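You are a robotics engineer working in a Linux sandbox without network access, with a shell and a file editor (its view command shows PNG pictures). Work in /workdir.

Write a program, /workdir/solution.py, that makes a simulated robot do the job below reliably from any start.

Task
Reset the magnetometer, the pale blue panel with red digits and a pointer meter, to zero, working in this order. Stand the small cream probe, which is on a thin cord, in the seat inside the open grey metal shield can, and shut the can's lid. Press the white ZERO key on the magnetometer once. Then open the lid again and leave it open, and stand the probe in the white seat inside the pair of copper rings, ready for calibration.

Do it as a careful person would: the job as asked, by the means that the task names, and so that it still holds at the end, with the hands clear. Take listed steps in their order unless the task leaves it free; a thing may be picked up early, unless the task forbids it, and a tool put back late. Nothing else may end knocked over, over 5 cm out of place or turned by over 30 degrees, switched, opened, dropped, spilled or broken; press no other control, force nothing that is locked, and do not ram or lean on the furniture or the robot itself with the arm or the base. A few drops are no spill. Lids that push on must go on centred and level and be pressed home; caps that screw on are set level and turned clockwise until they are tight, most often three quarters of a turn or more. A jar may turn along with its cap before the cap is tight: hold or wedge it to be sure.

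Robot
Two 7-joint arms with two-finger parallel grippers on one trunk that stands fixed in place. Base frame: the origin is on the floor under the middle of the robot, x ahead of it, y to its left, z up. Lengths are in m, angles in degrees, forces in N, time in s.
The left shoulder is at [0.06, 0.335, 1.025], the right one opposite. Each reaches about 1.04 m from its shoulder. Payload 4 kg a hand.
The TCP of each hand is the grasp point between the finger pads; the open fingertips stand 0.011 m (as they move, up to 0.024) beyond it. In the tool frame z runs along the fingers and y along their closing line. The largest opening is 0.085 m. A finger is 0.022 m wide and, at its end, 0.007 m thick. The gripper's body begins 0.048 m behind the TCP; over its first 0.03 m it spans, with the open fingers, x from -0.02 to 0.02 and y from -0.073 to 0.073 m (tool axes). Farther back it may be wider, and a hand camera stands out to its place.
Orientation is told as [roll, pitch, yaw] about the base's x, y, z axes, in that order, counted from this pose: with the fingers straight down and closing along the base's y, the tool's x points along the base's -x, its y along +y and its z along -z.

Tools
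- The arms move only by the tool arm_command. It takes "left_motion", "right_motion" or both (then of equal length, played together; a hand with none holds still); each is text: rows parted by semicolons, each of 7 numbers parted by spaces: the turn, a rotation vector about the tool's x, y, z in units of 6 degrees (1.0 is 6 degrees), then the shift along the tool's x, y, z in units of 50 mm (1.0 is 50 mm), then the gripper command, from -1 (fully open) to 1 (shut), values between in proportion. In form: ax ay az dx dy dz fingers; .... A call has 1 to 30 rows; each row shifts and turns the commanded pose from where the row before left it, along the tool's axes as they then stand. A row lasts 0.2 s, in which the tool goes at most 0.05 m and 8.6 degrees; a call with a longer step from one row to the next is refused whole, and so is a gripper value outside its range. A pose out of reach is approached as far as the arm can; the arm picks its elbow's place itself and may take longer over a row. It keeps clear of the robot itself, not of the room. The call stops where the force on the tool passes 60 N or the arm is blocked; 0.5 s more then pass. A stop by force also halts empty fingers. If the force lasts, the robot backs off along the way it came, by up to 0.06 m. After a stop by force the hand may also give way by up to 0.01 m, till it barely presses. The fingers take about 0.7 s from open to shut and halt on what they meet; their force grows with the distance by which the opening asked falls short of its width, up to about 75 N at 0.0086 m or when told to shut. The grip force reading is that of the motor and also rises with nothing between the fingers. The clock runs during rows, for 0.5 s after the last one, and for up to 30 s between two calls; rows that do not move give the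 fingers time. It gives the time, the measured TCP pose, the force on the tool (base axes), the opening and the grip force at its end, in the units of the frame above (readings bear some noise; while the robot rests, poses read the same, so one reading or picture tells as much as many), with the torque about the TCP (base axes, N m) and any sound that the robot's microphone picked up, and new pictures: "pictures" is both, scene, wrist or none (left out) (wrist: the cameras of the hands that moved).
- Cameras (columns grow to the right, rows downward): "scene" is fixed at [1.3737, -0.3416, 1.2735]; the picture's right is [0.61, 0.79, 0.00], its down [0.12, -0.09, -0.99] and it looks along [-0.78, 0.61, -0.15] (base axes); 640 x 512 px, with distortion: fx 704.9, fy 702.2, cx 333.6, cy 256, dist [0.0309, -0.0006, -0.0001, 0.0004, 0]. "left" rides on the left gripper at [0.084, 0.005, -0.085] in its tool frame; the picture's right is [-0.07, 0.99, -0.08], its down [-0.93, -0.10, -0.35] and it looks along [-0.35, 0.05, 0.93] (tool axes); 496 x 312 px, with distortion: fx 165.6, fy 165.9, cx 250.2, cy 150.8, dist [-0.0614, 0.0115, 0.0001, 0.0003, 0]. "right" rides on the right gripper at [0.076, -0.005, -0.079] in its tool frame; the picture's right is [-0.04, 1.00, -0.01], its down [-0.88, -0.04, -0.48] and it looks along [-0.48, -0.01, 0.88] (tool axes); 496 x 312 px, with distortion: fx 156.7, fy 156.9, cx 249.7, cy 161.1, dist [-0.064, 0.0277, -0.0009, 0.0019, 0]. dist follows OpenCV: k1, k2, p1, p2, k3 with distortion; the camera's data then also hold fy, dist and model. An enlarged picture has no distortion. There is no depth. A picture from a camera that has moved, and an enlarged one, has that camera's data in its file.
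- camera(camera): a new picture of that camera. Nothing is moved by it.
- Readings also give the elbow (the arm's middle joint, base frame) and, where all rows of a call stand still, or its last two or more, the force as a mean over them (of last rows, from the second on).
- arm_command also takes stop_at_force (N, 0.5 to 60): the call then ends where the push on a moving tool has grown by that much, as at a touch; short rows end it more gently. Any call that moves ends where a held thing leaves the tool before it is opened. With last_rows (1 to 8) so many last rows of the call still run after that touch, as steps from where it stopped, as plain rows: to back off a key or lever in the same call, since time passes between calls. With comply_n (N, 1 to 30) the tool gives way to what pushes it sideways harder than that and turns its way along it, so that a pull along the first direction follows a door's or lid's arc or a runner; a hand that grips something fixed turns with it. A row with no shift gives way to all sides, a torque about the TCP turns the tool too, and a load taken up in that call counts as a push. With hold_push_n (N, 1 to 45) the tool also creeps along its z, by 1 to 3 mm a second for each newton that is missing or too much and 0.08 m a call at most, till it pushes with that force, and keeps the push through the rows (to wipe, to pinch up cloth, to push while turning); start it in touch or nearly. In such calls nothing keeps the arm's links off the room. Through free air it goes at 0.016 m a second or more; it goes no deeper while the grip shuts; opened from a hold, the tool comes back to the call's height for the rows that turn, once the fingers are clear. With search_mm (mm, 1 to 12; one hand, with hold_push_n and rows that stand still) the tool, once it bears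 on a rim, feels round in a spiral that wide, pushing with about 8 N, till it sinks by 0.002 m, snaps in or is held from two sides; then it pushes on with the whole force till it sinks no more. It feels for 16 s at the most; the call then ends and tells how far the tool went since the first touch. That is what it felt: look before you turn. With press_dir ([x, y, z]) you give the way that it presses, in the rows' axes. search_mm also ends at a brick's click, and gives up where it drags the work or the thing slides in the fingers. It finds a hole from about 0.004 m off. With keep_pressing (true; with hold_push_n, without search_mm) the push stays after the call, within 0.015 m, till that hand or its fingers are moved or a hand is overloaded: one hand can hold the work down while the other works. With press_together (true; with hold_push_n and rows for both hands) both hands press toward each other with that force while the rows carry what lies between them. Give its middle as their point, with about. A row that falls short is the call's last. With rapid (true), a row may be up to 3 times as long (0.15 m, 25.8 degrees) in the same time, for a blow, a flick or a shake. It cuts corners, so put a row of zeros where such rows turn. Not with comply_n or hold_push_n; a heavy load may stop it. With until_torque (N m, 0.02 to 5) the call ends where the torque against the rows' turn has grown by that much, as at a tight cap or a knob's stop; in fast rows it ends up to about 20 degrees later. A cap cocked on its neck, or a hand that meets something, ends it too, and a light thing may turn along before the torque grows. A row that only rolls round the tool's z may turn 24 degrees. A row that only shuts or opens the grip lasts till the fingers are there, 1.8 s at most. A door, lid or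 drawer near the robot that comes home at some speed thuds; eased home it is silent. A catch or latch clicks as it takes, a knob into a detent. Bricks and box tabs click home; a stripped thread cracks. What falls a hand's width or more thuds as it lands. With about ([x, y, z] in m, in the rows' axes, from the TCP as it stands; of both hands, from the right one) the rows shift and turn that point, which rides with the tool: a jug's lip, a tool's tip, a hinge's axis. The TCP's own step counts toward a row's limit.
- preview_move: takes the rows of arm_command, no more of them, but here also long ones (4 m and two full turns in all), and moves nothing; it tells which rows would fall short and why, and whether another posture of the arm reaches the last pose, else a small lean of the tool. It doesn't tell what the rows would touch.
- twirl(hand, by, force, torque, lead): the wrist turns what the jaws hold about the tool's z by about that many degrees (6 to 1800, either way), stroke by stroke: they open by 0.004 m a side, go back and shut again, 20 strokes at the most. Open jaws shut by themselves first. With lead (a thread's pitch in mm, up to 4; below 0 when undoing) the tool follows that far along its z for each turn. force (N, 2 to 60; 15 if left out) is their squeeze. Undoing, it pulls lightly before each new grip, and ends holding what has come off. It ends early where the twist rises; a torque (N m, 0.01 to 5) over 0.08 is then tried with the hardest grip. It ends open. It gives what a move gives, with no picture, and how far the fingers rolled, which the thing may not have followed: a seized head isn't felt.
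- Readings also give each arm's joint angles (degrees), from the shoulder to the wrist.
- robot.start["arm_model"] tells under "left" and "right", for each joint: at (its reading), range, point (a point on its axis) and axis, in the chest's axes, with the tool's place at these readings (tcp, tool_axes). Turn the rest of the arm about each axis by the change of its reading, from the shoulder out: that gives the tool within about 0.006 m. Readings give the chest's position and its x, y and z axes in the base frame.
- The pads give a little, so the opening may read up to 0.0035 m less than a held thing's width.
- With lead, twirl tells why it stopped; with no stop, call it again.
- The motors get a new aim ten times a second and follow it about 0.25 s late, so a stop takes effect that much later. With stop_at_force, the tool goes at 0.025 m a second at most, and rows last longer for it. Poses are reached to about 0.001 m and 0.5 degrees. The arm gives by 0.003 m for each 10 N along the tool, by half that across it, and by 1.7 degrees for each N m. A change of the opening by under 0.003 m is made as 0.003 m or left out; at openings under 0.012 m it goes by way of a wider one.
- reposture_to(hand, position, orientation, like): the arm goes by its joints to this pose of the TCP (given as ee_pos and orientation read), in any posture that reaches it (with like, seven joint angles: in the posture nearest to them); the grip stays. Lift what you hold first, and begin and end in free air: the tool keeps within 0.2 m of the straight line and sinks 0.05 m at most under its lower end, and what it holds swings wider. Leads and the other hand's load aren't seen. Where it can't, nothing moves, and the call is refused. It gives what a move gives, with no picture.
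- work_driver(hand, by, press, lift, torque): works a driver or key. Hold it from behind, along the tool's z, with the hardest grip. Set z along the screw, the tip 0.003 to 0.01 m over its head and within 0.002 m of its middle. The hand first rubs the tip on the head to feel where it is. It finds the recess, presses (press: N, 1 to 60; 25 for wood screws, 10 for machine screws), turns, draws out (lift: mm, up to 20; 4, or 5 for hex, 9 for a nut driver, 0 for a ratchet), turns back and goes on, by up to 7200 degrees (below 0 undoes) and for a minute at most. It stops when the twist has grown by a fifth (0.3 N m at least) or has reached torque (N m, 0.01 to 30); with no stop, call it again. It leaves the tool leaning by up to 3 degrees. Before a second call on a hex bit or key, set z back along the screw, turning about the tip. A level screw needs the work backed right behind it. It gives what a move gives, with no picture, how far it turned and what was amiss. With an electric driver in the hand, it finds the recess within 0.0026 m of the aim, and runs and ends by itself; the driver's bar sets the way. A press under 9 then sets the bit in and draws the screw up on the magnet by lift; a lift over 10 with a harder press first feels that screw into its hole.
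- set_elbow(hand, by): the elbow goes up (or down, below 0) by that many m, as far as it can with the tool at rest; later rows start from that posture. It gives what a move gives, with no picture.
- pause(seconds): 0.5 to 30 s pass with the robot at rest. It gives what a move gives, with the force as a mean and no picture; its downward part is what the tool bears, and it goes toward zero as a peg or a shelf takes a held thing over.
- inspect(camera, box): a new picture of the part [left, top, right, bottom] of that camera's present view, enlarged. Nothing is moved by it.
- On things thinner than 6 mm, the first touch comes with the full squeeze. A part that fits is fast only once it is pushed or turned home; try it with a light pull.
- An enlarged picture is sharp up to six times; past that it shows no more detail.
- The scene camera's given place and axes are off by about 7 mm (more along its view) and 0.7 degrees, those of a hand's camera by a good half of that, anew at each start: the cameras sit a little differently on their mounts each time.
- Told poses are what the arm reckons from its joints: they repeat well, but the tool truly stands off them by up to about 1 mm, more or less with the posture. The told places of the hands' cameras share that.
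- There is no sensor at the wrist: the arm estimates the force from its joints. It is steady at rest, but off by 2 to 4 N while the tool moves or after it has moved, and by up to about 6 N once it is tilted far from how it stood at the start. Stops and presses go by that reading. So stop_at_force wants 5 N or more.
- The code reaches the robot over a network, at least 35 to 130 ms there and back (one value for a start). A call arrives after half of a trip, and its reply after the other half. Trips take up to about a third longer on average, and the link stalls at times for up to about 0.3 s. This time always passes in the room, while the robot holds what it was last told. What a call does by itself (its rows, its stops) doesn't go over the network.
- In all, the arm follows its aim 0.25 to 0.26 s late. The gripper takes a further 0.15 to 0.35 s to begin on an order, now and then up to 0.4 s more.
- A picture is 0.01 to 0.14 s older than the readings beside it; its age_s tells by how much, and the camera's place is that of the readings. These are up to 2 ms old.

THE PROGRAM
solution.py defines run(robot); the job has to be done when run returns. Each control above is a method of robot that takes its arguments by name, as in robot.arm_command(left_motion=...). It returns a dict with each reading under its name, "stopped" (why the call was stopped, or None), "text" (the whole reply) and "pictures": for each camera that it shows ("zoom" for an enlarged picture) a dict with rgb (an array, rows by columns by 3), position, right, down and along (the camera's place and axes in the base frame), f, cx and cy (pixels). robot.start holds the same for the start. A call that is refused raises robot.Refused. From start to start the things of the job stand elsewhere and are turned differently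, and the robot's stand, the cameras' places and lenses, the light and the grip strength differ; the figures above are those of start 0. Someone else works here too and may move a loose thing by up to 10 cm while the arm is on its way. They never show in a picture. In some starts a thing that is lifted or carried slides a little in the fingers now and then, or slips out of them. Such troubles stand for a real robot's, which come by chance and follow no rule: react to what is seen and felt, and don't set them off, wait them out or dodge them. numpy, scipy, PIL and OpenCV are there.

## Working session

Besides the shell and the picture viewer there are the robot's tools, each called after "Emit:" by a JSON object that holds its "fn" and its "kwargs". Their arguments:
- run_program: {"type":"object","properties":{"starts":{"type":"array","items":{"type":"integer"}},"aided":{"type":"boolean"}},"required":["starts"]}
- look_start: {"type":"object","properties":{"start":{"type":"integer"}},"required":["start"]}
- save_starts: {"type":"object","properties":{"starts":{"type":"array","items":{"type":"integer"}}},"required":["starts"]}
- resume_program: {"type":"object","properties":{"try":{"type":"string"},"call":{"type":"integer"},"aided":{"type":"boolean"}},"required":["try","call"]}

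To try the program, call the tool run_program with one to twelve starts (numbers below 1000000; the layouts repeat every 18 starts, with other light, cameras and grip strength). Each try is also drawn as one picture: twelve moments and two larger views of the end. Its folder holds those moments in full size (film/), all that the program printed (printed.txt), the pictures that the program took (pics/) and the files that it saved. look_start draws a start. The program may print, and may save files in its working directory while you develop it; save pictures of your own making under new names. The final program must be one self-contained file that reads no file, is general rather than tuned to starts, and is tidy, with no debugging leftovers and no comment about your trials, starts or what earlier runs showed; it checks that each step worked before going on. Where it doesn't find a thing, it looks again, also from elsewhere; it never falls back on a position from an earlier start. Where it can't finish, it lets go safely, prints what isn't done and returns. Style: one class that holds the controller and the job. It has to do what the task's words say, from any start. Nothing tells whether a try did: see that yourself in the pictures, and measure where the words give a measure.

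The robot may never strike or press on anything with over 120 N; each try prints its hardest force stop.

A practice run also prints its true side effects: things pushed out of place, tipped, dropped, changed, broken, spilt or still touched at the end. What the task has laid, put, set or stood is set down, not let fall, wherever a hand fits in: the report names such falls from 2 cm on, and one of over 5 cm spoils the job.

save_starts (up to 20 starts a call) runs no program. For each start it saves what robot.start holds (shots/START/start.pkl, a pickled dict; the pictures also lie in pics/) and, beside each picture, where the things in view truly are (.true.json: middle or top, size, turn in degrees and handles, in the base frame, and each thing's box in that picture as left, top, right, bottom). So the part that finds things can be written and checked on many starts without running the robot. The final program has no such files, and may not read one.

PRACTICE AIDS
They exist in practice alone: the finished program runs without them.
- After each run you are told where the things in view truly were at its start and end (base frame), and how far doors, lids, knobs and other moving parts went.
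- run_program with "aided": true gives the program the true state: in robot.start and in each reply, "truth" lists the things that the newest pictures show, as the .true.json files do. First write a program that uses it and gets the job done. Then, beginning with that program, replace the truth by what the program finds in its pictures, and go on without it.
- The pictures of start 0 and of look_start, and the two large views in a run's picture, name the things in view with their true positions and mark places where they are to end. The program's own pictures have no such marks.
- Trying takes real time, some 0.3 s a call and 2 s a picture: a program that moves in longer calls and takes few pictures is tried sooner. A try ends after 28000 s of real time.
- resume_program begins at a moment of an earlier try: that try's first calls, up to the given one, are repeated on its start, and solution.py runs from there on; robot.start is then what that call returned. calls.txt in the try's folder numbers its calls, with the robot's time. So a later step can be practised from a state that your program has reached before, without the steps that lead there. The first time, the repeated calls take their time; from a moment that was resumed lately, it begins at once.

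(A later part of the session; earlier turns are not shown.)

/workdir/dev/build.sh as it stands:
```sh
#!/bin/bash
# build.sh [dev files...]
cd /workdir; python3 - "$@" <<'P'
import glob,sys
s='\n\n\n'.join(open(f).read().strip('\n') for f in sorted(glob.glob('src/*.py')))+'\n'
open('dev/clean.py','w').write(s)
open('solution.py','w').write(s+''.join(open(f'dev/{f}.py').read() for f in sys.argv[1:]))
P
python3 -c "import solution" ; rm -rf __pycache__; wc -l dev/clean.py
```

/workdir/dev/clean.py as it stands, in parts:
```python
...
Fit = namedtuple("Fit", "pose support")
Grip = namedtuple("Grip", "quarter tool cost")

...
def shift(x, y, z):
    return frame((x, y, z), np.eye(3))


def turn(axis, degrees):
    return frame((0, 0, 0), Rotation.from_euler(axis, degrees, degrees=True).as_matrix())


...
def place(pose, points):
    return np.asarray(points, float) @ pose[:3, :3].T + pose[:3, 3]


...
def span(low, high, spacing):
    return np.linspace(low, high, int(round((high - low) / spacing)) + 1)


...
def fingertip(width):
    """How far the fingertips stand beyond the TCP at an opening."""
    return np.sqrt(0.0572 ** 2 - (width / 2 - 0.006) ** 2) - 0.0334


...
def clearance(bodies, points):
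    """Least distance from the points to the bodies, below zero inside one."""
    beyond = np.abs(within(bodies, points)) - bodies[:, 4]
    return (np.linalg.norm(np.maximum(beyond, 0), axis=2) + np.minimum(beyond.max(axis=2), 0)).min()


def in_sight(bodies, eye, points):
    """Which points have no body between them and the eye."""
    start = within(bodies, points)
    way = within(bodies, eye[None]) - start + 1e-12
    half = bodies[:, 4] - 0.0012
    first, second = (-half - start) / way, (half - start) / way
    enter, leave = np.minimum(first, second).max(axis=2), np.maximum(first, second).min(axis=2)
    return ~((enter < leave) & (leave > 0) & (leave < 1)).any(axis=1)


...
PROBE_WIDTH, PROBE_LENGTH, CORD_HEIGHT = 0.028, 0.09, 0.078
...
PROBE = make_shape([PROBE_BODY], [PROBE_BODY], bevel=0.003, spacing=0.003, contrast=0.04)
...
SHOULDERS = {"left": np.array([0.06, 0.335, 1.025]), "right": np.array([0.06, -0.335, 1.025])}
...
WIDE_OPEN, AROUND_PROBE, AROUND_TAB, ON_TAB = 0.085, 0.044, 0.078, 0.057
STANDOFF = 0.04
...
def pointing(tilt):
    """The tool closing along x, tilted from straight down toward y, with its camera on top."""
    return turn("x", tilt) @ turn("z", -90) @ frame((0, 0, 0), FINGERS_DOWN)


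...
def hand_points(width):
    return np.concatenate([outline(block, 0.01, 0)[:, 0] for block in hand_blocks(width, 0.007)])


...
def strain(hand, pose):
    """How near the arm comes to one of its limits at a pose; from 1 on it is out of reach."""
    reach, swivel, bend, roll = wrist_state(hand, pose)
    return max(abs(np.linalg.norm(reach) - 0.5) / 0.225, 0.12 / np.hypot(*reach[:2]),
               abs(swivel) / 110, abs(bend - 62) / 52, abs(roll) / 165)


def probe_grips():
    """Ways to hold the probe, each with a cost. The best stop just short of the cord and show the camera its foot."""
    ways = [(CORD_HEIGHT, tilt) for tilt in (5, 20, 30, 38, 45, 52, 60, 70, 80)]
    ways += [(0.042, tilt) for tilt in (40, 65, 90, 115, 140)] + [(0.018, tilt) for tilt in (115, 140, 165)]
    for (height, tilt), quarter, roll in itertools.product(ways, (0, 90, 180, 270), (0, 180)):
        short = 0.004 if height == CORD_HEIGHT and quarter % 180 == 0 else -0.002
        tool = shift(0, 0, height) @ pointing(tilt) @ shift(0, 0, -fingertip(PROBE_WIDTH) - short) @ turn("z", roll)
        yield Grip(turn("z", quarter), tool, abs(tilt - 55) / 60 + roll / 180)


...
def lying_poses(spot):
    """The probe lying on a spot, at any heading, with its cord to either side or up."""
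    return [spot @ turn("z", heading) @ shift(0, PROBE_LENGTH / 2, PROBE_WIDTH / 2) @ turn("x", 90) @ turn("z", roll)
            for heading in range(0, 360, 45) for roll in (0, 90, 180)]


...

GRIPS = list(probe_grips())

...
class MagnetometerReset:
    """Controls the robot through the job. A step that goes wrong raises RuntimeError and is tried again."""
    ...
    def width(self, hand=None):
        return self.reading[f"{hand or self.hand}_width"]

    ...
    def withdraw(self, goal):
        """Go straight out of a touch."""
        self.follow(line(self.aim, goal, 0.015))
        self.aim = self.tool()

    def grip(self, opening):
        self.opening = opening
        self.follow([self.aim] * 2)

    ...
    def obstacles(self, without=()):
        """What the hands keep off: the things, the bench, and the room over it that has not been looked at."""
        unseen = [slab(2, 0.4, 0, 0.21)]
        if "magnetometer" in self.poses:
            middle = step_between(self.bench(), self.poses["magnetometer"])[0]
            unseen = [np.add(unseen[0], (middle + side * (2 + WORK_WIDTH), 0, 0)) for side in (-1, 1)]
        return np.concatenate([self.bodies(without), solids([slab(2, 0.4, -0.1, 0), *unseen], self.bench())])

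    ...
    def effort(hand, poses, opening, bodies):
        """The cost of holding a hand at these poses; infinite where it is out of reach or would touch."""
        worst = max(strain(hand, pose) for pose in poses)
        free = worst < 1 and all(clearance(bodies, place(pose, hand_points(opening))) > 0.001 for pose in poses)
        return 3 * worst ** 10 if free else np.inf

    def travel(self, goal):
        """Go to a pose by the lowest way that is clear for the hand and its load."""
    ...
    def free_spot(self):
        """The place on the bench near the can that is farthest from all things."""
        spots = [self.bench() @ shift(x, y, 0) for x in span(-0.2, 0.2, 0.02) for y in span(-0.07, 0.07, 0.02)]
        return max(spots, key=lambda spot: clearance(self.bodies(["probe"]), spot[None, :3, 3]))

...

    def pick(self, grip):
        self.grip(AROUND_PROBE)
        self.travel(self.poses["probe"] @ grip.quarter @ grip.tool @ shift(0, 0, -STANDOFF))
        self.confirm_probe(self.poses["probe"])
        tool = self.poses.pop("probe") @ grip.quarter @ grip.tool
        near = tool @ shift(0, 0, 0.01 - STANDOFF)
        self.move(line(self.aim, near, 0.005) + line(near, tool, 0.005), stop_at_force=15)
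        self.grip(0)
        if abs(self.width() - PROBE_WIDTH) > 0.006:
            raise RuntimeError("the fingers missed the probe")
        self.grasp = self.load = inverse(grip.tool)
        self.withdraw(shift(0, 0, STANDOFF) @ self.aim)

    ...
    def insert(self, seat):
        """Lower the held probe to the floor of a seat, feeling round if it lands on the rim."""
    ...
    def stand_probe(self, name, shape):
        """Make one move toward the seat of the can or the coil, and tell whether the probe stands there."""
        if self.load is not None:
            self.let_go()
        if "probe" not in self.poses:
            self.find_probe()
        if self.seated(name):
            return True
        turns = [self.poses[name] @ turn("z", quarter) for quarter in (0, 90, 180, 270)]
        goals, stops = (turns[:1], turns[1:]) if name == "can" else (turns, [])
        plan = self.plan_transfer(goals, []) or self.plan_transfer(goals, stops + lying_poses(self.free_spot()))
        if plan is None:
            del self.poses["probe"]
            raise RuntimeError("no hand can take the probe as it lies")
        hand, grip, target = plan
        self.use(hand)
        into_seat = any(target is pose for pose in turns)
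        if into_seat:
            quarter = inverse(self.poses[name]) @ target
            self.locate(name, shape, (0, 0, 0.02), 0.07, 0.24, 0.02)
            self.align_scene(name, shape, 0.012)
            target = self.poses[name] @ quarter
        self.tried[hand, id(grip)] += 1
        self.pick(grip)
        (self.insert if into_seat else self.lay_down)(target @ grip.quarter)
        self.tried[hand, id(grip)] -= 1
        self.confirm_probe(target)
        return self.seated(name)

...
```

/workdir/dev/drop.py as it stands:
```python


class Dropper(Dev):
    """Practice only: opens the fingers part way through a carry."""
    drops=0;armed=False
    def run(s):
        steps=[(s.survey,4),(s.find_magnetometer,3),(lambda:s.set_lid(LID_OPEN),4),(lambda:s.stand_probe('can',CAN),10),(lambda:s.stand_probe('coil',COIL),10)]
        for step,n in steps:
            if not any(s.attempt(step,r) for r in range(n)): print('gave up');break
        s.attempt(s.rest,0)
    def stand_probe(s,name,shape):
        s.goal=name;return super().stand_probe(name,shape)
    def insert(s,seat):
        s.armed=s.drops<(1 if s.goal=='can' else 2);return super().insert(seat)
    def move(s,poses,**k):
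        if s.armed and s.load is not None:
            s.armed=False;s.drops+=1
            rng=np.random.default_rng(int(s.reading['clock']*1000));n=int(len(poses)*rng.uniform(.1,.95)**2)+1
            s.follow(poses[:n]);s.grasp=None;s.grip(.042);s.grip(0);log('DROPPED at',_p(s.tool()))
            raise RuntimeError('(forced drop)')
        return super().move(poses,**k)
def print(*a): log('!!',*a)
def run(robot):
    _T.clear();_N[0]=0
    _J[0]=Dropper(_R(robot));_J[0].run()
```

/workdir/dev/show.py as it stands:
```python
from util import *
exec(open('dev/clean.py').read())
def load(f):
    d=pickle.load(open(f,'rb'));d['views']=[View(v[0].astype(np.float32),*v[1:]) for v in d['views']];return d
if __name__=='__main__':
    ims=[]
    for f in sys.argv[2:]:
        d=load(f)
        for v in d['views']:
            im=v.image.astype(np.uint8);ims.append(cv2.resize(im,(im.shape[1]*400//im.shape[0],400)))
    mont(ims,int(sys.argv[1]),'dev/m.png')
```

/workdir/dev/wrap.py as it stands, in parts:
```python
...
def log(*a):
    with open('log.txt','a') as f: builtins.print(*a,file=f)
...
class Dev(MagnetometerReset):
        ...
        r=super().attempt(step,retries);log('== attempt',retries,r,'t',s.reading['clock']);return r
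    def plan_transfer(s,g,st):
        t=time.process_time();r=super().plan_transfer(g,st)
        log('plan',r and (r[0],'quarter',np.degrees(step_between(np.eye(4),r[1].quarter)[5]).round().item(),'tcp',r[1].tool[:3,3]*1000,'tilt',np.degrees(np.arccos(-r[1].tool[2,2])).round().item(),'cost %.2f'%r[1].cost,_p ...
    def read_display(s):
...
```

Emit:
{"fn": "run_program", "kwargs": {"starts": [238,239,240,241,242,243], "aided": true}}

```text
start 238: the program ran to its end; ended at 435 s after 204 calls; force stops 0; side effects: none; picture: runs/028_start238/film.png
truly, at the start (base frame, m): fluxgate probe middle [0.699, 0.402, 0.911], turned -42.0 degrees; shield can seat top [0.489, 0.483, 0.908], turned -42.0 degrees; shield can lid middle [0.552, 0.564, 1.011], turned to 108.9 degrees (shut 0.0, open 115.0); magnetometer zero key middle [0.602, 0.674, 0.978], slid to -0.0 (shut 0.0, open 0.002); calibration coil seat top [0.276, 0.635, 0.933], turned -42.0 degrees; radiation counter volts dial middle [0.552, 0.709, 1.2], turned to -75.0 degrees (shut -75.0, open 75.0); radiation counter count key middle [0.646, 0.634, 1.19], slid to -0.0 (shut 0.0, open 0.002)
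truly, at the end (base frame, m): fluxgate probe middle [0.276, 0.633, 0.978], turned -42.0 degrees; shield can seat top [0.489, 0.483, 0.908], turned -42.0 degrees; shield can lid middle [0.552, 0.564, 1.011], turned to 108.9 degrees (shut 0.0, open 115.0); magnetometer zero key middle [0.602, 0.674, 0.978], slid to -0.0 (shut 0.0, open 0.002); calibration coil seat top [0.276, 0.635, 0.933], turned -42.0 degrees; probe cord middle [0.484, 0.556, 0.988]; radiation counter count key middle [0.646, 0.634, 1.19], slid to -0.0 (shut 0.0, open 0.002); radiation counter volts dial middle [0.552, 0.709, 1.2], turned to -75.0 degrees (shut -75.0, open 75.0); magnetometer scale key middle [0.646, 0.634, 0.978], slid to -0.0 (shut 0.0, open 0.002)
truly, parts that move: shield can lid turns from 0 (shut) to 115 (open) degrees: 108.9 at the start, 108.9 to 108.9 on the way, 108.9 at the end; magnetometer zero key slides from 0 (shut) to 2 (open) mm: -0 at the start, -0 to -0 on the way, -0 at the end; radiation counter volts dial turns from -75 (shut) to 75 (open) degrees: -75 at the start, -75 to -75 on the way, -75 at the end; radiation counter count key slides from 0 (shut) to 2 (open) mm: -0 at the start, -0 to -0 on the way, -0 at the end; magnetometer scale key slides from 0 (shut) to 2 (open) mm: -0 at the start, -0 to -0 on the way, -0 at the end; magnetometer coil dial turns from -75 (shut) to 75 (open) degrees: -75 at the start, -75 to -75 on the way, -75 at the end; radiation counter power switch turns from -7 (shut) to 7 (open) degrees: -7 at the start, -7 to -7 on the way, -7 at the end; magnetometer power switch turns from -7 (shut) to 7 (open) degrees: 7 at the start, 7 to 7 on the way, 7 at the end

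start 239: the program ran to its end; ended at 756 s after 308 calls; force stops 0; side effects: probe was dropped, not set down; picture: runs/028_start239/film.png
truly, at the start (base frame, m): fluxgate probe middle [0.804, -0.231, 0.899], turned -91.0 degrees; shield can seat top [0.727, -0.021, 0.896], turned -91.0 degrees; shield can lid middle [0.826, -0.014, 1.001], turned to 106.2 degrees (shut 0.0, open 115.0); magnetometer zero key middle [0.944, 0.022, 0.966], slid to -0.0 (shut 0.0, open 0.002); calibration coil seat top [0.699, 0.24, 0.921], turned -91.0 degrees; lead absorber middle [0.591, -0.72, 0.892], turned 126.0 degrees; alloy absorber middle [0.623, -0.697, 0.892], turned 126.0 degrees
truly, at the end (base frame, m): fluxgate probe middle [0.837, 0.067, 0.86], turned -156.0 degrees; shield can seat top [0.727, -0.021, 0.896], turned -91.0 degrees; shield can lid middle [0.826, -0.014, 1.001], turned to 106.2 degrees (shut 0.0, open 115.0); magnetometer zero key middle [0.944, 0.022, 0.966], slid to -0.0 (shut 0.0, open 0.002); calibration coil seat top [0.699, 0.24, 0.921], turned -91.0 degrees; lead absorber middle [0.591, -0.72, 0.892], turned 126.0 degrees; alloy absorber middle [0.623, -0.697, 0.892], turned 126.0 degrees; absorber stand middle [0.607, -0.708, 0.86], turned 126.0 degrees
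truly, parts that move: shield can lid turns from 0 (shut) to 115 (open) degrees: 106.2 at the start, 106.2 to 106.2 on the way, 106.2 at the end; magnetometer zero key slides from 0 (shut) to 2 (open) mm: -0 at the start, -0 to -0 on the way, -0 at the end; lead castle lid turns from 0 (shut) to 105 (open) degrees: -0 at the start, -0 to -0 on the way, -0 at the end; radiation counter count key slides from 0 (shut) to 2 (open) mm: -0 at the start, -0 to -0 on the way, -0 at the end; radiation counter volts dial turns from -75 (shut) to 75 (open) degrees: -75 at the start, -75 to -75 on the way, -75 at the end; magnetometer scale key slides from 0 (shut) to 2 (open) mm: -0 at the start, -0 to -0 on the way, -0 at the end; magnetometer coil dial turns from -75 (shut) to 75 (open) degrees: -75 at the start, -75 to -75 on the way, -75 at the end; magnetometer power switch turns from -7 (shut) to 7 (open) degrees: 7 at the start, 7 to 7 on the way, 7 at the end

start 240: the program ran to its end; ended at 651 s after 230 calls; force stops 0; side effects: none; picture: runs/028_start240/film.png
truly, at the start (base frame, m): fluxgate probe middle [0.815, -0.2, 0.903], turned -87.0 degrees; shield can lid middle [0.829, 0.019, 0.997], turned to 115.0 degrees (shut 0.0, open 115.0); magnetometer zero key middle [0.938, 0.062, 0.97], slid to -0.0 (shut 0.0, open 0.002); calibration coil seat top [0.68, 0.264, 0.925], turned -87.0 degrees
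truly, at the end (base frame, m): fluxgate probe middle [0.76, -0.091, 0.864], turned -84.0 degrees; shield can seat top [0.724, 0.006, 0.9], turned -87.0 degrees; shield can lid middle [0.829, 0.019, 0.997], turned to 115.0 degrees (shut 0.0, open 115.0); magnetometer zero key middle [0.938, 0.062, 0.97], slid to -0.0 (shut 0.0, open 0.002); calibration coil seat top [0.68, 0.264, 0.925], turned -87.0 degrees
truly, parts that move: shield can lid turns from 0 (shut) to 115 (open) degrees: 115 at the start, 115 to 115 on the way, 115 at the end; magnetometer zero key slides from 0 (shut) to 2 (open) mm: -0 at the start, -0 to -0 on the way, -0 at the end; lead castle lid turns from 0 (shut) to 105 (open) degrees: -0 at the start, -0 to -0 on the way, -0 at the end; radiation counter count key slides from 0 (shut) to 2 (open) mm: -0 at the start, -0 to -0 on the way, -0 at the end; radiation counter volts dial turns from -75 (shut) to 75 (open) degrees: -75 at the start, -75 to -75 on the way, -75 at the end; magnetometer scale key slides from 0 (shut) to 2 (open) mm: -0 at the start, -0 to -0 on the way, -0 at the end; magnetometer coil dial turns from -75 (shut) to 75 (open) degrees: -75 at the start, -75 to -75 on the way, -75 at the end; radiation counter power switch turns from -7 (shut) to 7 (open) degrees: -7 at the start, -7 to -7 on the way, -7 at the end

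start 241: the program ran to its end; ended at 819 s after 327 calls; force stops 0; side effects: none; picture: runs/028_start241/film.png
truly, at the start (base frame, m): fluxgate probe middle [0.75, -0.341, 0.901], turned -94.0 degrees; shield can lid middle [0.786, -0.125, 0.998], turned to 111.0 degrees (shut 0.0, open 115.0); magnetometer zero key middle [0.902, -0.095, 0.968], slid to -0.0 (shut 0.0, open 0.002); calibration coil seat top [0.669, 0.135, 0.923], turned -94.0 degrees
truly, at the end (base frame, m): fluxgate probe middle [0.657, -0.106, 0.96], turned 173.0 degrees; shield can seat top [0.683, -0.126, 0.898], turned -94.0 degrees; shield can lid middle [0.786, -0.125, 0.998], turned to 111.0 degrees (shut 0.0, open 115.0); magnetometer zero key middle [0.902, -0.095, 0.968], slid to -0.0 (shut 0.0, open 0.002); calibration coil seat top [0.669, 0.135, 0.923], turned -94.0 degrees; lead castle lid middle [0.632, -0.604, 0.959], turned to -0.0 degrees (shut 0.0, open 105.0); alloy absorber middle [0.553, -0.761, 0.894], turned 144.0 degrees; lead absorber middle [0.531, -0.792, 0.894], turned 144.0 degrees; absorber stand middle [0.542, -0.776, 0.862], turned 144.0 degrees
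truly, parts that move: shield can lid turns from 0 (shut) to 115 (open) degrees: 111 at the start, 111 to 111 on the way, 111 at the end; magnetometer zero key slides from 0 (shut) to 2 (open) mm: -0 at the start, -0 to -0 on the way, -0 at the end; lead castle lid turns from 0 (shut) to 105 (open) degrees: -0 at the start, -0 to -0 on the way, -0 at the end; radiation counter count key slides from 0 (shut) to 2 (open) mm: -0 at the start, -0 to -0 on the way, -0 at the end; radiation counter volts dial turns from -75 (shut) to 75 (open) degrees: -75 at the start, -75 to -75 on the way, -75 at the end; magnetometer scale key slides from 0 (shut) to 2 (open) mm: -0 at the start, -0 to -0 on the way, -0 at the end; magnetometer coil dial turns from -75 (shut) to 75 (open) degrees: -75 at the start, -75 to -75 on the way, -75 at the end; radiation counter power switch turns from -7 (shut) to 7 (open) degrees: -7 at the start, -7 to -7 on the way, -7 at the end

start 242: the program ran to its end; ended at 691 s after 285 calls; force stops 0; side effects: probe was dropped, not set down; picture: runs/028_start242/film.png
truly, at the start (base frame, m): fluxgate probe middle [0.761, 0.328, 0.906], turned -49.0 degrees; shield can seat top [0.563, 0.434, 0.903], turned -49.0 degrees; shield can lid middle [0.631, 0.503, 1.01], turned to 102.3 degrees (shut 0.0, open 115.0); magnetometer zero key middle [0.697, 0.611, 0.973], slid to -0.0 (shut 0.0, open 0.002); calibration coil seat top [0.37, 0.611, 0.928], turned -49.0 degrees; radiation counter volts dial middle [0.652, 0.651, 1.194], turned to -75.0 degrees (shut -75.0, open 75.0); radiation counter count key middle [0.736, 0.565, 1.184], slid to -0.0 (shut 0.0, open 0.002); radiation counter power switch middle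 [0.584, 0.737, 1.184], turned to -7.0 degrees (shut -7.0, open 7.0); magnetometer coil dial middle [0.632, 0.673, 0.983], turned to -75.0 degrees (shut -75.0, open 75.0)
truly, at the end (base frame, m): fluxgate probe middle [0.446, 0.485, 0.869], turned -77.0 degrees; shield can seat top [0.563, 0.434, 0.903], turned -49.0 degrees; shield can lid middle [0.631, 0.503, 1.01], turned to 102.3 degrees (shut 0.0, open 115.0); magnetometer zero key middle [0.697, 0.611, 0.973], slid to -0.0 (shut 0.0, open 0.002); calibration coil seat top [0.37, 0.611, 0.928], turned -49.0 degrees; probe cord middle [0.617, 0.394, 0.871]; radiation counter count key middle [0.736, 0.565, 1.184], slid to -0.0 (shut 0.0, open 0.002); radiation counter volts dial middle [0.652, 0.651, 1.194], turned to -75.0 degrees (shut -75.0, open 75.0); radiation counter power switch middle [0.584, 0.737, 1.184], turned to -7.0 degrees (shut -7.0, open 7.0); magnetometer scale key middle [0.736, 0.565, 0.973], slid to -0.0 (shut 0.0, open 0.002); magnetometer coil dial middle [0.632, 0.673, 0.983], turned to -75.0 degrees (shut -75.0, open 75.0)
truly, parts that move: shield can lid turns from 0 (shut) to 115 (open) degrees: 102.3 at the start, 102.3 to 102.3 on the way, 102.3 at the end; magnetometer zero key slides from 0 (shut) to 2 (open) mm: -0 at the start, -0 to -0 on the way, -0 at the end; radiation counter volts dial turns from -75 (shut) to 75 (open) degrees: -75 at the start, -75 to -75 on the way, -75 at the end; radiation counter count key slides from 0 (shut) to 2 (open) mm: -0 at the start, -0 to -0 on the way, -0 at the end; radiation counter power switch turns from -7 (shut) to 7 (open) degrees: -7 at the start, -7 to -7 on the way, -7 at the end; magnetometer coil dial turns from -75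 (shut) to 75 (open) degrees: -75 at the start, -75 to -75 on the way, -75 at the end; magnetometer scale key slides from 0 (shut) to 2 (open) mm: -0 at the start, -0 to -0 on the way, -0 at the end; magnetometer power switch turns from -7 (shut) to 7 (open) degrees: 7 at the start, 7 to 7 on the way, 7 at the end

start 243: the program ran to its end; ended at 720 s after 287 calls; force stops 0; side effects: none; picture: runs/028_start243/film.png
truly, at the start (base frame, m): fluxgate probe middle [0.833, -0.23, 0.912], turned -87.0 degrees; shield can lid middle [0.849, -0.012, 1.006], turned to 115.0 degrees (shut 0.0, open 115.0); magnetometer zero key middle [0.959, 0.031, 0.979], slid to -0.0 (shut 0.0, open 0.002); calibration coil seat top [0.702, 0.235, 0.934], turned -87.0 degrees
truly, at the end (base frame, m): fluxgate probe middle [0.681, -0.364, 0.873], turned 99.0 degrees; shield can lid middle [0.849, -0.012, 1.006], turned to 115.0 degrees (shut 0.0, open 115.0); magnetometer zero key middle [0.959, 0.031, 0.979], slid to -0.0 (shut 0.0, open 0.002); calibration coil seat top [0.702, 0.235, 0.934], turned -87.0 degrees
truly, parts that move: shield can lid turns from 0 (shut) to 115 (open) degrees: 115 at the start, 115 to 115 on the way, 115 at the end; magnetometer zero key slides from 0 (shut) to 2 (open) mm: -0 at the start, -0 to -0 on the way, -0 at the end; lead castle lid turns from 0 (shut) to 105 (open) degrees: -0 at the start, -0 to -0 on the way, -0 at the end; radiation counter count key slides from 0 (shut) to 2 (open) mm: -0 at the start, -0 to -0 on the way, -0 at the end; radiation counter volts dial turns from -75 (shut) to 75 (open) degrees: -75 at the start, -75 to -75 on the way, -75 at the end; magnetometer scale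 key slides from 0 (shut) to 2 (open) mm: -0 at the start, -0 to -0 on the way, -0 at the end; magnetometer coil dial turns from -75 (shut) to 75 (open) degrees: -75 at the start, -75 to -75 on the way, -75 at the end; magnetometer power switch turns from -7 (shut) to 7 (open) degrees: 7 at the start, 7 to 7 on the way, 7 at the end
```

```bash
cd /workdir && cat > dev/story.py <<'E'
import sys,re
for d in sys.argv[1:]:
    print('---',d[5:]);L=open(d+'/log.txt').read().split('\n');on=False;out=[];T=''
    n=lambda s:re.sub(r' +',' ',re.sub(r'(\d)\.\d*',r'\1',s)).replace('[ ','[').replace(' ]',']').replace('-0 ','0 ').replace('-0]','0]')
    for i,l in enumerate(L):
        m=re.search(r'true centre (\[.*?\]) tilt (\d+)',l)
        if m: T='T'+n(m[1])+'t'+m[2]
        if 'DROPPED' in l or 'probe slipped' in l: on=True;out.append('DROP '+n(l[11:].split(']')[0]))
        if not on: continue
        if l.startswith('face_cord'): out.append('found '+n(re.search(r' centre (\[.*?\])',L[i-1])[1])+n(l.split(']')[1]+']')+' '+T)
        if l.startswith('plan ('):
            m=re.search(r"\('(\w)\w+', 'quarter', (\S+), 'tcp', array\((.*?)\), 'tilt', (\S+), 'cost (\S+)', '(.*?)'",l);out.append(n(f'plan {m[1]} q{m[2]} {m[3]} t{m[4]} -> {m[6]}'))
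        if l.startswith('!!') and 'forced' not in l: out.append(l[3:].replace('Trouble: ','!')[:50]+(' '+T if 'seen' in l or 'expected' in l else ''))
        if l.startswith('== ') and 'True' in l: out.append('OK')
    res=[]
    for o in out:
        if o[:14] in [r[:14] for r in res[-2:]] and (o[0]=='!' or res[-1][:8]=='!no hand'): continue
        res.append(o)
    print('\n'.join(res[:int(__import__('os').environ.get('N',14))]))
E
python3 dev/story.py runs/028_*
```

```text
--- 028_start238
DROP [26 -10 188
found [22 -20 56] [38 37 0] T[20 -20 59]t53
plan l q-90 [0 , -13, 94] t38 -> [1 -1 0] [0 0 0]
OK
plan l q0 [0 , -13, 101] t30 -> [-259 -31 24] [0 0 0]
DROP [1 -13 212
found [180 -48 -33] [-42 79 49] T[178 -45 -32]t93
!no hand can take the probe as it lies
plan l q0 [0 , -23, 91] t60 -> [181 -27 -36] [0 -127 127]
plan l q0 [0 , -16, 99] t38 -> [-259 -31 24] [0 0 0]
OK
--- 028_start239
DROP [209 60 144
found [263 0 -35] [-117 -17 -116] T[264 1 -36]t90
plan r q90 [0 , -21, 42] t90 -> [231 -39 -35] [35 -85 35]
plan r q90 [0 , -18, 88] t60 -> [0 0 0] [0 0 0]
OK
plan l q0 [0 , -16, 99] t38 -> [-261 -31 26] [0 0 0]
DROP [-53 -23 310
found [-90 109 -36] [115 27 -115] T[-88 109 -36]t90
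!no hand can take the probe as it lies
found [-90 108 -34] [-77 51 -50] T[-88 109 -36]t90
found [-89 107 -33] [-77 51 -50] T[-88 109 -36]t90
!no hand can take the probe as it lies
found [-89 106 -32] [-76 52 -49] T[-88 109 -36]t90
found [-90 108 -35] [113 26 -115] T[-88 109 -36]t90
--- 028_start240
DROP [157 43 190
found [99 30 -36] [90 1 2] T[98 31 -36]t90
!no hand can take the probe as it lies
found [99 31 -35] [90 1 2] T[98 31 -36]t90
found [98 31 -36] [90 2 2] T[98 31 -36]t90
!no hand can take the probe as it lies
found [99 31 -36] [90 1 2] T[98 31 -36]t90
found [98 30 -35] [90 1 2] T[98 31 -36]t90
!no hand can take the probe as it lies
found [98 31 -35] [91 1 2] T[98 31 -36]t90
found [99 30 -35] [90 1 2] T[98 31 -36]t90
!no hand can take the probe as it lies
found [98 30 -35] [90 1 2] T[98 31 -36]t90
found [99 31 -35] [90 1 2] T[98 31 -36]t90
--- 028_start241
DROP [207 65 122
found [193 -39 -36] [119 -19 120] T[195 -38 -36]t90
plan r q90 [0 , -20 , 85] t70 -> [-2 0 0] [0 0 0]
!the arm fell short of a pose
found [113 -20 -36] [105 -38 107] T[116 -19 -36]t90
plan r q90 [0 , -16, 91] t52 -> [-2 0 0] [0 0 0]
OK
plan r q0 [0 , -19, 97] t45 -> [-261 -32 24] [0 0 0]
DROP [0 -22 162
found [-20 -28 63] [47 -52 -81] T[-18 -26 62]t64
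!no hand can take the probe as it lies
found [-21 -27 64] [48 -52 -81] T[-18 -26 62]t64
found [-21 -27 64] [48 -52 -81] T[-18 -26 62]t64
!no hand can take the probe as it lies
--- 028_start242
DROP [53 -2 190
found [148 60 -36] [-30 109 -111] T[148 63 -36]t90
plan l q0 [0 , -21, 94] t52 -> [0 -2 0] [0 0 0]
OK
plan l q0 [0 , -13, 101] t30 -> [-259 -35 24] [0 0 0]
DROP [-154 -35 309
found [-115 -58 -33] [85 -21 -22] T[-115 -54 -34]t88
!no hand can take the probe as it lies
gave up
--- 028_start243
DROP [207 63 120
found [208 79 3] [0 0 0] T[208 79 3]t0
plan r q0 [0 , -13, 58] t40 -> [0 0 0] [0 0 0]
OK
plan l q0 [0 , -19, 97] t45 -> [-258 -31 24] [0 0 0]
DROP [-23 -22 311
found [337 -76 -36] [7 -123 -124] T[337 -78 -36]t90
!no hand can take the probe as it lies
found [338 -75 -37] [7 -126 -121] T[337 -78 -36]t90
found [338 -75 -36] [7 -124 -123] T[337 -78 -36]t90
!no hand can take the probe as it lies
found [337 -75 -36] [7 -126 -121] T[337 -78 -36]t90
found [338 -75 -36] [7 -126 -122] T[337 -78 -36]t90
!no hand can take the probe as it lies
```

```bash
cd /workdir && python3 - <<'E'
import sys;sys.path.insert(0,'dev');from ed import *
sub('a','"quarter tool cost"','"quarter tool opening cost"')
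sub('e','''        yield Grip(turn("z", quarter), tool, abs(tilt - 55) / 60 + roll / 180)
''','''        yield Grip(turn("z", quarter), tool, AROUND_PROBE, abs(tilt - 55) / 60 + roll / 180)


def askew_grips():
    """Ways to take the probe across its corners, good enough to fetch it out of a tight place."""
    for height, tilt, around, skew, roll in itertools.product((0.014, 0.045, 0.07), range(30, 151, 20),
                                                              range(0, 360, 18), (0, -22, 22, -45, 45), (0, 180)):
        lean = np.radians(abs((around + 45) % 90 - 45))
        tool = (shift(0, 0, height) @ turn("z", around) @ pointing(tilt) @ turn("z", skew + roll)
                @ shift(0, 0, 0.005 - 0.017 * lean - fingertip(PROBE_WIDTH)))
        yield Grip(np.eye(4), tool, 0.048 + round((skew / 300) ** 2, 3), 2 * lean + abs(skew) / 40 + abs(tilt - 90) / 150)
''')
sub('e','GRIPS = list(probe_grips())','GRIPS, ASKEW_GRIPS = list(probe_grips()), list(askew_grips())')
cut('f','    def plan_transfer','    def pick','''    def plan_transfer(self, grips, goals, stops=()):
        """The hand, grip and target of the first move on the cheapest way to a goal, by way of the stops."""
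        stations, bodies = [self.poses["probe"], *goals, *stops], self.obstacles(["probe"])
        reluctance = {hand: self.reluctance(hand) for hand in SHOULDERS}

        def cost(station, hand, grip):
            tool = station @ grip.quarter @ grip.tool
            poses = [tool, tool @ shift(0, 0, -STANDOFF), *(shift(0, 0, rise) @ tool for rise in (0.04, 0.08, 0.12))]
            return (self.effort(hand, poses, grip.opening, bodies) + grip.cost + reluctance[hand]
                    + 0.3 * self.tried[hand, id(grip)] ** 2)

        ways = list(itertools.product(SHOULDERS, grips))
        if not stops:
            ways = sorted(ways, key=lambda way: cost(stations[0], *way))[:40]
        costs = np.array([[cost(station, *way) for way in ways] for station in stations])
        links = costs[:, None] + costs[None] + 3
        target = csgraph.dijkstra(links.min(axis=2), indices=range(1, len(goals) + 1), min_only=True,
                                  return_predecessors=True)[1][0]
        return (*ways[links[0, target].argmin()], stations[target]) if target > 0 else None

''')
sub('f','''        self.grip(AROUND_PROBE)
        self.travel(self.poses["probe"]''','''        self.grip(grip.opening)
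        self.travel(self.poses["probe"]''')
sub('f','if abs(self.width() - PROBE_WIDTH) > 0.006:','if not PROBE_WIDTH - 0.006 < self.width() < grip.opening - 0.01:')
sub('f','''        self.grip(AROUND_PROBE)
        self.withdraw(self.aim''','''        self.grip(max(self.width(), PROBE_WIDTH) + AROUND_PROBE - PROBE_WIDTH)
        self.withdraw(self.aim''')
sub('f','''        plan = self.plan_transfer(goals, []) or self.plan_transfer(goals, stops + lying_poses(self.free_spot()))
''','''        lying = lying_poses(self.free_spot())
        plan = (self.plan_transfer(GRIPS, goals) or self.plan_transfer(GRIPS, goals, stops + lying)
                or self.plan_transfer(ASKEW_GRIPS, lying))
''')
sub('f','''        worst = max(strain(hand, pose) for pose in poses)
        free = worst < 1 and all(clearance(bodies, place(pose, hand_points(opening))) > 0.001 for pose in poses)
        return 3 * worst ** 10 if free else np.inf
''','''        if (any(strain(hand, pose) >= 1 for pose in poses)
                or any(touches(bodies, place(pose, hand_points(opening)), 0.001) for pose in poses)):
            return np.inf
        return 3 * max(strain(hand, pose) for pose in poses) ** 10
''')
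sub('a','''def in_sight(''','''def touches(bodies, points, margin):
    """Whether any point comes within a margin of the bodies; a few points and the near bodies are tried first."""
    reach = np.einsum("bi,bij->bj", bodies[:, 4], np.abs(bodies[:, :3])) + abs(margin)
    near = bodies[((bodies[:, 3] + reach > points.min(axis=0)) & (bodies[:, 3] - reach < points.max(axis=0))).all(axis=1)]
    return len(near) > 0 and any(clearance(near, some) <= margin for some in (points[::13], points))


def in_sight(''')
s=open('dev/wrap.py').read()
s=s.replace("def plan_transfer(s,g,st):","def plan_transfer(s,*a):").replace("super().plan_transfer(g,st)","super().plan_transfer(*a)").replace("'cost %.2f'%r[1].cost","'cost %.2f/%d'%(r[1].cost,r[1].opening*1000)")
open('dev/wrap.py','w').write(s)
E
dev/build.sh wrap drop; cat > dev/t_plan.py <<'E'
from show import *
from multiprocessing import Pool
def job(run):
    d=load(sorted(glob.glob(f'runs/{run}/*_loc.pkl'))[-1]);J=MagnetometerReset.__new__(MagnetometerReset);J.poses=d['poses'];J.tried=Counter();J.reluctance=lambda h:0;return J,d['bench']
def plan(J,full=False):
    ly=lying_poses(J.free_spot());g=[J.poses['can']]
    if J.plan_transfer(GRIPS,g): return 'D'
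    if J.plan_transfer(GRIPS,ly): return 'v'
    r=J.plan_transfer(ASKEW_GRIPS,ly)
    return str(int(r[1].cost*3)) if r else 'X'
def cell(a):
    run,x,y,h=a;J,B=job(run);p=B@shift(x,y,-.036)@turn('z',h)@turn('x',90)@shift(0,0,-.045);J.poses['probe']=p
    if clearance(J.bodies(['probe']),place(p,PROBE.edges[:,0]))<0: return '.'
    return plan(J)
if __name__=='__main__':
    if sys.argv[1]=='end':
        for run in sys.argv[2:]:
            t=time.time();print(run,plan(job(run)[0]),'%.1f'%(time.time()-t))
    else:
        xs=span(-.13,.32,.05)
        with Pool(2) as P:
            for y in span(-.1,.15,.05)[::-1]:
                r=P.map(cell,[(sys.argv[1],x,y,h) for x in xs for h in (0,50,90,140)],1);print('%4d'%round(y*1000),*[''.join(r[i:i+4]) for i in range(0,len(r),4)],flush=True)
E
export OMP_NUM_THREADS=1 OPENBLAS_NUM_THREADS=1; python3 dev/t_plan.py end 028_start239 028_start240 028_start241 028_start242 028_start243
```

```text
1303 dev/clean.py
028_start239 X 1.4
028_start240 2 1.7
028_start241 0 2.9
028_start242 3 2.5
028_start243 5 1.5
```

```bash
cd /workdir && export OMP_NUM_THREADS=1 OPENBLAS_NUM_THREADS=1; echo "  x: -130  -80  -30   20   70  120  170  220  270  320"; time python3 dev/t_plan.py 028_start239; python3 dev/t_plan.py 028_start242
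```

```text
  x: -130  -80  -30   20   70  120  170  220  270  320
 150 XXXX XXXX XXXX XXXX XvXX 4v37 0034 0474 v23v 7330
 100 XXXX XXXX XXXX XXXX Xv23 5v23 .... .... v2.. 231v
  50 X... X..X .... .... Xv.. 2v22 .... .... v..v 211v
   0 X... X... .... .... X... vvv1 vvvv vvvv v0vv 21vv
 -50 5... v5.. .... .... v..3 vvv1 vvvv vvvv vvvv 10vv
-100 v... vv11 vv1v vvvv vvvv vvvv vvvv vvvv vvvv 1vvv
 150 05XX XXXX XXXX XXXX Xv77 3232 v13v v25v v72v 232v
 100 X1vX XX0X XXXX XXXX Xv23 3vv2 0... .... v3.. 230v
  50 XX.. X..X .... .... Xv.. 2vv1 v... .... v..0 22vv
   0 X... X... .... .... X... vvv0 vvvv vvvv v1vv 21vv
 -50 7... v3.. .... .... v..3 vvvv vvvv vvvv vvvv 1vvv
-100 v... vvv0 vv10 vvvv vvvv vvvv vvvv vvvv vvvv 1vvv
real	1m18.567s
user	2m32.523s
sys	0m0.148s
```

```bash
cd /workdir && python3 - <<'E'
import sys;sys.path.insert(0,'dev');from ed import *
sub('e','''AROUND_PROBE, abs(tilt - 55) / 60 + roll / 180)''','''AROUND_PROBE, abs(tilt - 55) / 60 + roll / 180 + (height < CORD_HEIGHT) / 2)''')
E
sed -i 's/CAN),10)/CAN),7)/; s/COIL),10)/COIL),7)/' dev/drop.py; dev/build.sh wrap drop
```

```text
1303 dev/clean.py
```

Emit:
{"fn": "run_program", "kwargs": {"starts": [240,241,242,243,244,245], "aided": true}}

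```text
start 240: the program ran to its end; ended at 691 s after 338 calls; force stops 0; side effects: none; picture: runs/029_start240/film.png
truly, at the start (base frame, m): fluxgate probe middle [0.815, -0.2, 0.903], turned -87.0 degrees; shield can lid middle [0.829, 0.019, 0.997], turned to 115.0 degrees (shut 0.0, open 115.0); magnetometer zero key middle [0.938, 0.062, 0.97], slid to -0.0 (shut 0.0, open 0.002); calibration coil seat top [0.68, 0.264, 0.925], turned -87.0 degrees
truly, at the end (base frame, m): fluxgate probe middle [0.665, -0.178, 0.864], turned -85.0 degrees; shield can seat top [0.724, 0.006, 0.9], turned -87.0 degrees; shield can lid middle [0.829, 0.019, 0.997], turned to 115.0 degrees (shut 0.0, open 115.0); magnetometer zero key middle [0.938, 0.062, 0.97], slid to -0.0 (shut 0.0, open 0.002); calibration coil seat top [0.68, 0.264, 0.925], turned -87.0 degrees
truly, parts that move: shield can lid turns from 0 (shut) to 115 (open) degrees: 115 at the start, 115 to 115 on the way, 115 at the end; magnetometer zero key slides from 0 (shut) to 2 (open) mm: -0 at the start, -0 to -0 on the way, -0 at the end; lead castle lid turns from 0 (shut) to 105 (open) degrees: -0 at the start, -0 to -0 on the way, -0 at the end; radiation counter count key slides from 0 (shut) to 2 (open) mm: -0 at the start, -0 to -0 on the way, -0 at the end; radiation counter volts dial turns from -75 (shut) to 75 (open) degrees: -75 at the start, -75 to -75 on the way, -75 at the end; magnetometer scale key slides from 0 (shut) to 2 (open) mm: -0 at the start, -0 to -0 on the way, -0 at the end; magnetometer coil dial turns from -75 (shut) to 75 (open) degrees: -75 at the start, -75 to -75 on the way, -75 at the end; radiation counter power switch turns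 from -7 (shut) to 7 (open) degrees: -7 at the start, -7 to -7 on the way, -7 at the end

start 241: the program ran to its end; ended at 346 s after 190 calls; force stops 0; side effects: none; picture: runs/029_start241/film.png
truly, at the start (base frame, m): fluxgate probe middle [0.75, -0.341, 0.901], turned -94.0 degrees; shield can lid middle [0.786, -0.125, 0.998], turned to 111.0 degrees (shut 0.0, open 115.0); magnetometer zero key middle [0.902, -0.095, 0.968], slid to -0.0 (shut 0.0, open 0.002); calibration coil seat top [0.669, 0.135, 0.923], turned -94.0 degrees
truly, at the end (base frame, m): fluxgate probe middle [0.67, 0.135, 0.968], turned -91.0 degrees; shield can seat top [0.683, -0.126, 0.898], turned -94.0 degrees; shield can lid middle [0.786, -0.125, 0.998], turned to 111.0 degrees (shut 0.0, open 115.0); magnetometer zero key middle [0.902, -0.095, 0.968], slid to -0.0 (shut 0.0, open 0.002); calibration coil seat top [0.669, 0.135, 0.923], turned -94.0 degrees; lead castle lid middle [0.632, -0.604, 0.959], turned to -0.0 degrees (shut 0.0, open 105.0); alloy absorber middle [0.553, -0.761, 0.894], turned 144.0 degrees; lead absorber middle [0.531, -0.792, 0.894], turned 144.0 degrees; absorber stand middle [0.542, -0.776, 0.862], turned 144.0 degrees
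truly, parts that move: shield can lid turns from 0 (shut) to 115 (open) degrees: 111 at the start, 111 to 111 on the way, 111 at the end; magnetometer zero key slides from 0 (shut) to 2 (open) mm: -0 at the start, -0 to -0 on the way, -0 at the end; lead castle lid turns from 0 (shut) to 105 (open) degrees: -0 at the start, -0 to -0 on the way, -0 at the end; radiation counter count key slides from 0 (shut) to 2 (open) mm: -0 at the start, -0 to -0 on the way, -0 at the end; radiation counter volts dial turns from -75 (shut) to 75 (open) degrees: -75 at the start, -75 to -75 on the way, -75 at the end; magnetometer scale key slides from 0 (shut) to 2 (open) mm: -0 at the start, -0 to -0 on the way, -0 at the end; magnetometer coil dial turns from -75 (shut) to 75 (open) degrees: -75 at the start, -75 to -75 on the way, -75 at the end; radiation counter power switch turns from -7 (shut) to 7 (open) degrees: -7 at the start, -7 to -7 on the way, -7 at the end

start 242: the program ran to its end; ended at 571 s after 300 calls; force stops 0; side effects: none; picture: runs/029_start242/film.png
truly, at the start (base frame, m): fluxgate probe middle [0.761, 0.328, 0.906], turned -49.0 degrees; shield can seat top [0.563, 0.434, 0.903], turned -49.0 degrees; shield can lid middle [0.631, 0.503, 1.01], turned to 102.3 degrees (shut 0.0, open 115.0); magnetometer zero key middle [0.697, 0.611, 0.973], slid to -0.0 (shut 0.0, open 0.002); calibration coil seat top [0.37, 0.611, 0.928], turned -49.0 degrees; radiation counter volts dial middle [0.652, 0.651, 1.194], turned to -75.0 degrees (shut -75.0, open 75.0); radiation counter count key middle [0.736, 0.565, 1.184], slid to -0.0 (shut 0.0, open 0.002); radiation counter power switch middle [0.584, 0.737, 1.184], turned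 to -7.0 degrees (shut -7.0, open 7.0); magnetometer coil dial middle [0.632, 0.673, 0.983], turned to -75.0 degrees (shut -75.0, open 75.0)
truly, at the end (base frame, m): fluxgate probe middle [0.326, 0.441, 0.867], turned -5.0 degrees; shield can seat top [0.563, 0.434, 0.903], turned -49.0 degrees; shield can lid middle [0.631, 0.503, 1.01], turned to 102.4 degrees (shut 0.0, open 115.0); magnetometer zero key middle [0.697, 0.611, 0.973], slid to -0.0 (shut 0.0, open 0.002); calibration coil seat top [0.37, 0.611, 0.928], turned -49.0 degrees; probe cord middle [0.549, 0.539, 0.921]; radiation counter count key middle [0.736, 0.565, 1.184], slid to -0.0 (shut 0.0, open 0.002); radiation counter volts dial middle [0.652, 0.651, 1.194], turned to -75.0 degrees (shut -75.0, open 75.0); radiation counter power switch middle [0.584, 0.737, 1.184], turned to -7.0 degrees (shut -7.0, open 7.0); magnetometer scale key middle [0.736, 0.565, 0.973], slid to -0.0 (shut 0.0, open 0.002); magnetometer coil dial middle [0.632, 0.673, 0.983], turned to -75.0 degrees (shut -75.0, open 75.0)
truly, parts that move: shield can lid turns from 0 (shut) to 115 (open) degrees: 102.3 at the start, 102.3 to 102.4 on the way, 102.4 at the end; magnetometer zero key slides from 0 (shut) to 2 (open) mm: -0 at the start, -0 to -0 on the way, -0 at the end; radiation counter volts dial turns from -75 (shut) to 75 (open) degrees: -75 at the start, -75 to -75 on the way, -75 at the end; radiation counter count key slides from 0 (shut) to 2 (open) mm: -0 at the start, -0 to -0 on the way, -0 at the end; radiation counter power switch turns from -7 (shut) to 7 (open) degrees: -7 at the start, -7 to -7 on the way, -7 at the end; magnetometer coil dial turns from -75 (shut) to 75 (open) degrees: -75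 at the start, -75 to -75 on the way, -75 at the end; magnetometer scale key slides from 0 (shut) to 2 (open) mm: -0 at the start, -0 to -0 on the way, -0 at the end; magnetometer power switch turns from -7 (shut) to 7 (open) degrees: 7 at the start, 7 to 7 on the way, 7 at the end

start 243: the program ran to its end; ended at 534 s after 263 calls; force stops 0; side effects: none; picture: runs/029_start243/film.png
truly, at the start (base frame, m): fluxgate probe middle [0.833, -0.23, 0.912], turned -87.0 degrees; shield can lid middle [0.849, -0.012, 1.006], turned to 115.0 degrees (shut 0.0, open 115.0); magnetometer zero key middle [0.959, 0.031, 0.979], slid to -0.0 (shut 0.0, open 0.002); calibration coil seat top [0.702, 0.235, 0.934], turned -87.0 degrees
truly, at the end (base frame, m): fluxgate probe middle [0.702, -0.21, 0.873], turned 69.0 degrees; shield can seat top [0.744, -0.024, 0.909], turned -87.0 degrees; shield can lid middle [0.849, -0.012, 1.006], turned to 115.0 degrees (shut 0.0, open 115.0); magnetometer zero key middle [0.959, 0.031, 0.979], slid to -0.0 (shut 0.0, open 0.002); calibration coil seat top [0.702, 0.235, 0.934], turned -87.0 degrees
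truly, parts that move: shield can lid turns from 0 (shut) to 115 (open) degrees: 115 at the start, 115 to 115 on the way, 115 at the end; magnetometer zero key slides from 0 (shut) to 2 (open) mm: -0 at the start, -0 to -0 on the way, -0 at the end; lead castle lid turns from 0 (shut) to 105 (open) degrees: -0 at the start, -0 to -0 on the way, -0 at the end; radiation counter count key slides from 0 (shut) to 2 (open) mm: -0 at the start, -0 to -0 on the way, -0 at the end; radiation counter volts dial turns from -75 (shut) to 75 (open) degrees: -75 at the start, -75 to -75 on the way, -75 at the end; magnetometer scale key slides from 0 (shut) to 2 (open) mm: -0 at the start, -0 to -0 on the way, -0 at the end; magnetometer coil dial turns from -75 (shut) to 75 (open) degrees: -75 at the start, -75 to -75 on the way, -75 at the end; magnetometer power switch turns from -7 (shut) to 7 (open) degrees: 7 at the start, 7 to 7 on the way, 7 at the end

start 244: the program ran to its end; ended at 868 s after 399 calls; force stops 0; side effects: probe was dropped, not set down; picture: runs/029_start244/film.png
truly, at the start (base frame, m): fluxgate probe middle [0.813, -0.159, 0.903], turned -83.0 degrees; shield can lid middle [0.808, 0.06, 1.003], turned to 107.8 degrees (shut 0.0, open 115.0); magnetometer zero key middle [0.918, 0.111, 0.97], slid to -0.0 (shut 0.0, open 0.002); calibration coil seat top [0.648, 0.295, 0.925], turned -83.0 degrees
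truly, at the end (base frame, m): fluxgate probe middle [0.66, -0.149, 0.867], turned -90.0 degrees; shield can seat top [0.708, 0.04, 0.9], turned -83.0 degrees; shield can lid middle [0.808, 0.06, 1.003], turned to 107.8 degrees (shut 0.0, open 115.0); magnetometer zero key middle [0.918, 0.111, 0.97], slid to -0.0 (shut 0.0, open 0.002); calibration coil seat top [0.648, 0.295, 0.925], turned -83.0 degrees
truly, parts that move: shield can lid turns from 0 (shut) to 115 (open) degrees: 107.8 at the start, 107.8 to 107.8 on the way, 107.8 at the end; magnetometer zero key slides from 0 (shut) to 2 (open) mm: -0 at the start, -0 to -0 on the way, -0 at the end; lead castle lid turns from 0 (shut) to 105 (open) degrees: -0 at the start, -0 to -0 on the way, -0 at the end; radiation counter count key slides from 0 (shut) to 2 (open) mm: -0 at the start, -0 to -0 on the way, -0 at the end; radiation counter volts dial turns from -75 (shut) to 75 (open) degrees: -75 at the start, -75 to -75 on the way, -75 at the end; magnetometer scale key slides from 0 (shut) to 2 (open) mm: -0 at the start, -0 to -0 on the way, -0 at the end; magnetometer coil dial turns from -75 (shut) to 75 (open) degrees: -75 at the start, -75 to -75 on the way, -75 at the end; radiation counter power switch turns from -7 (shut) to 7 (open) degrees: -7 at the start, -7 to -7 on the way, -7 at the end

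start 245: the program ran to its end; ended at 541 s after 286 calls; force stops 0; side effects: none; picture: runs/029_start245/film.png
truly, at the start (base frame, m): fluxgate probe middle [0.79, -0.24, 0.909], turned -87.0 degrees; shield can lid middle [0.798, -0.022, 1.01], turned to 106.8 degrees (shut 0.0, open 115.0); magnetometer zero key middle [0.912, 0.022, 0.976], slid to -0.0 (shut 0.0, open 0.002); calibration coil seat top [0.653, 0.222, 0.931], turned -87.0 degrees
truly, at the end (base frame, m): fluxgate probe middle [0.697, -0.224, 0.873], turned 85.0 degrees; shield can lid middle [0.803, -0.022, 1.003], turned to 115.0 degrees (shut 0.0, open 115.0); magnetometer zero key middle [0.912, 0.022, 0.976], slid to -0.0 (shut 0.0, open 0.002); calibration coil seat top [0.653, 0.222, 0.931], turned -87.0 degrees; alloy absorber middle [0.624, -0.704, 0.902], turned 178.0 degrees; lead absorber middle [0.623, -0.743, 0.902], turned 178.0 degrees; lead castle lid middle [0.705, -0.516, 0.968], turned to -0.0 degrees (shut 0.0, open 105.0)
truly, parts that move: shield can lid turns from 0 (shut) to 115 (open) degrees: 106.8 at the start, 106.8 to 115 on the way, 115 at the end; magnetometer zero key slides from 0 (shut) to 2 (open) mm: -0 at the start, -0 to -0 on the way, -0 at the end; lead castle lid turns from 0 (shut) to 105 (open) degrees: -0 at the start, -0 to -0 on the way, -0 at the end; radiation counter count key slides from 0 (shut) to 2 (open) mm: -0 at the start, -0 to -0 on the way, -0 at the end; radiation counter volts dial turns from -75 (shut) to 75 (open) degrees: -75 at the start, -75 to -75 on the way, -75 at the end; magnetometer scale key slides from 0 (shut) to 2 (open) mm: -0 at the start, -0 to -0 on the way, -0 at the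 end; magnetometer coil dial turns from -75 (shut) to 75 (open) degrees: -75 at the start, -75 to -75 on the way, -75 at the end; magnetometer power switch turns from -7 (shut) to 7 (open) degrees: 7 at the start, 7 to 7 on the way, 7 at the end
```

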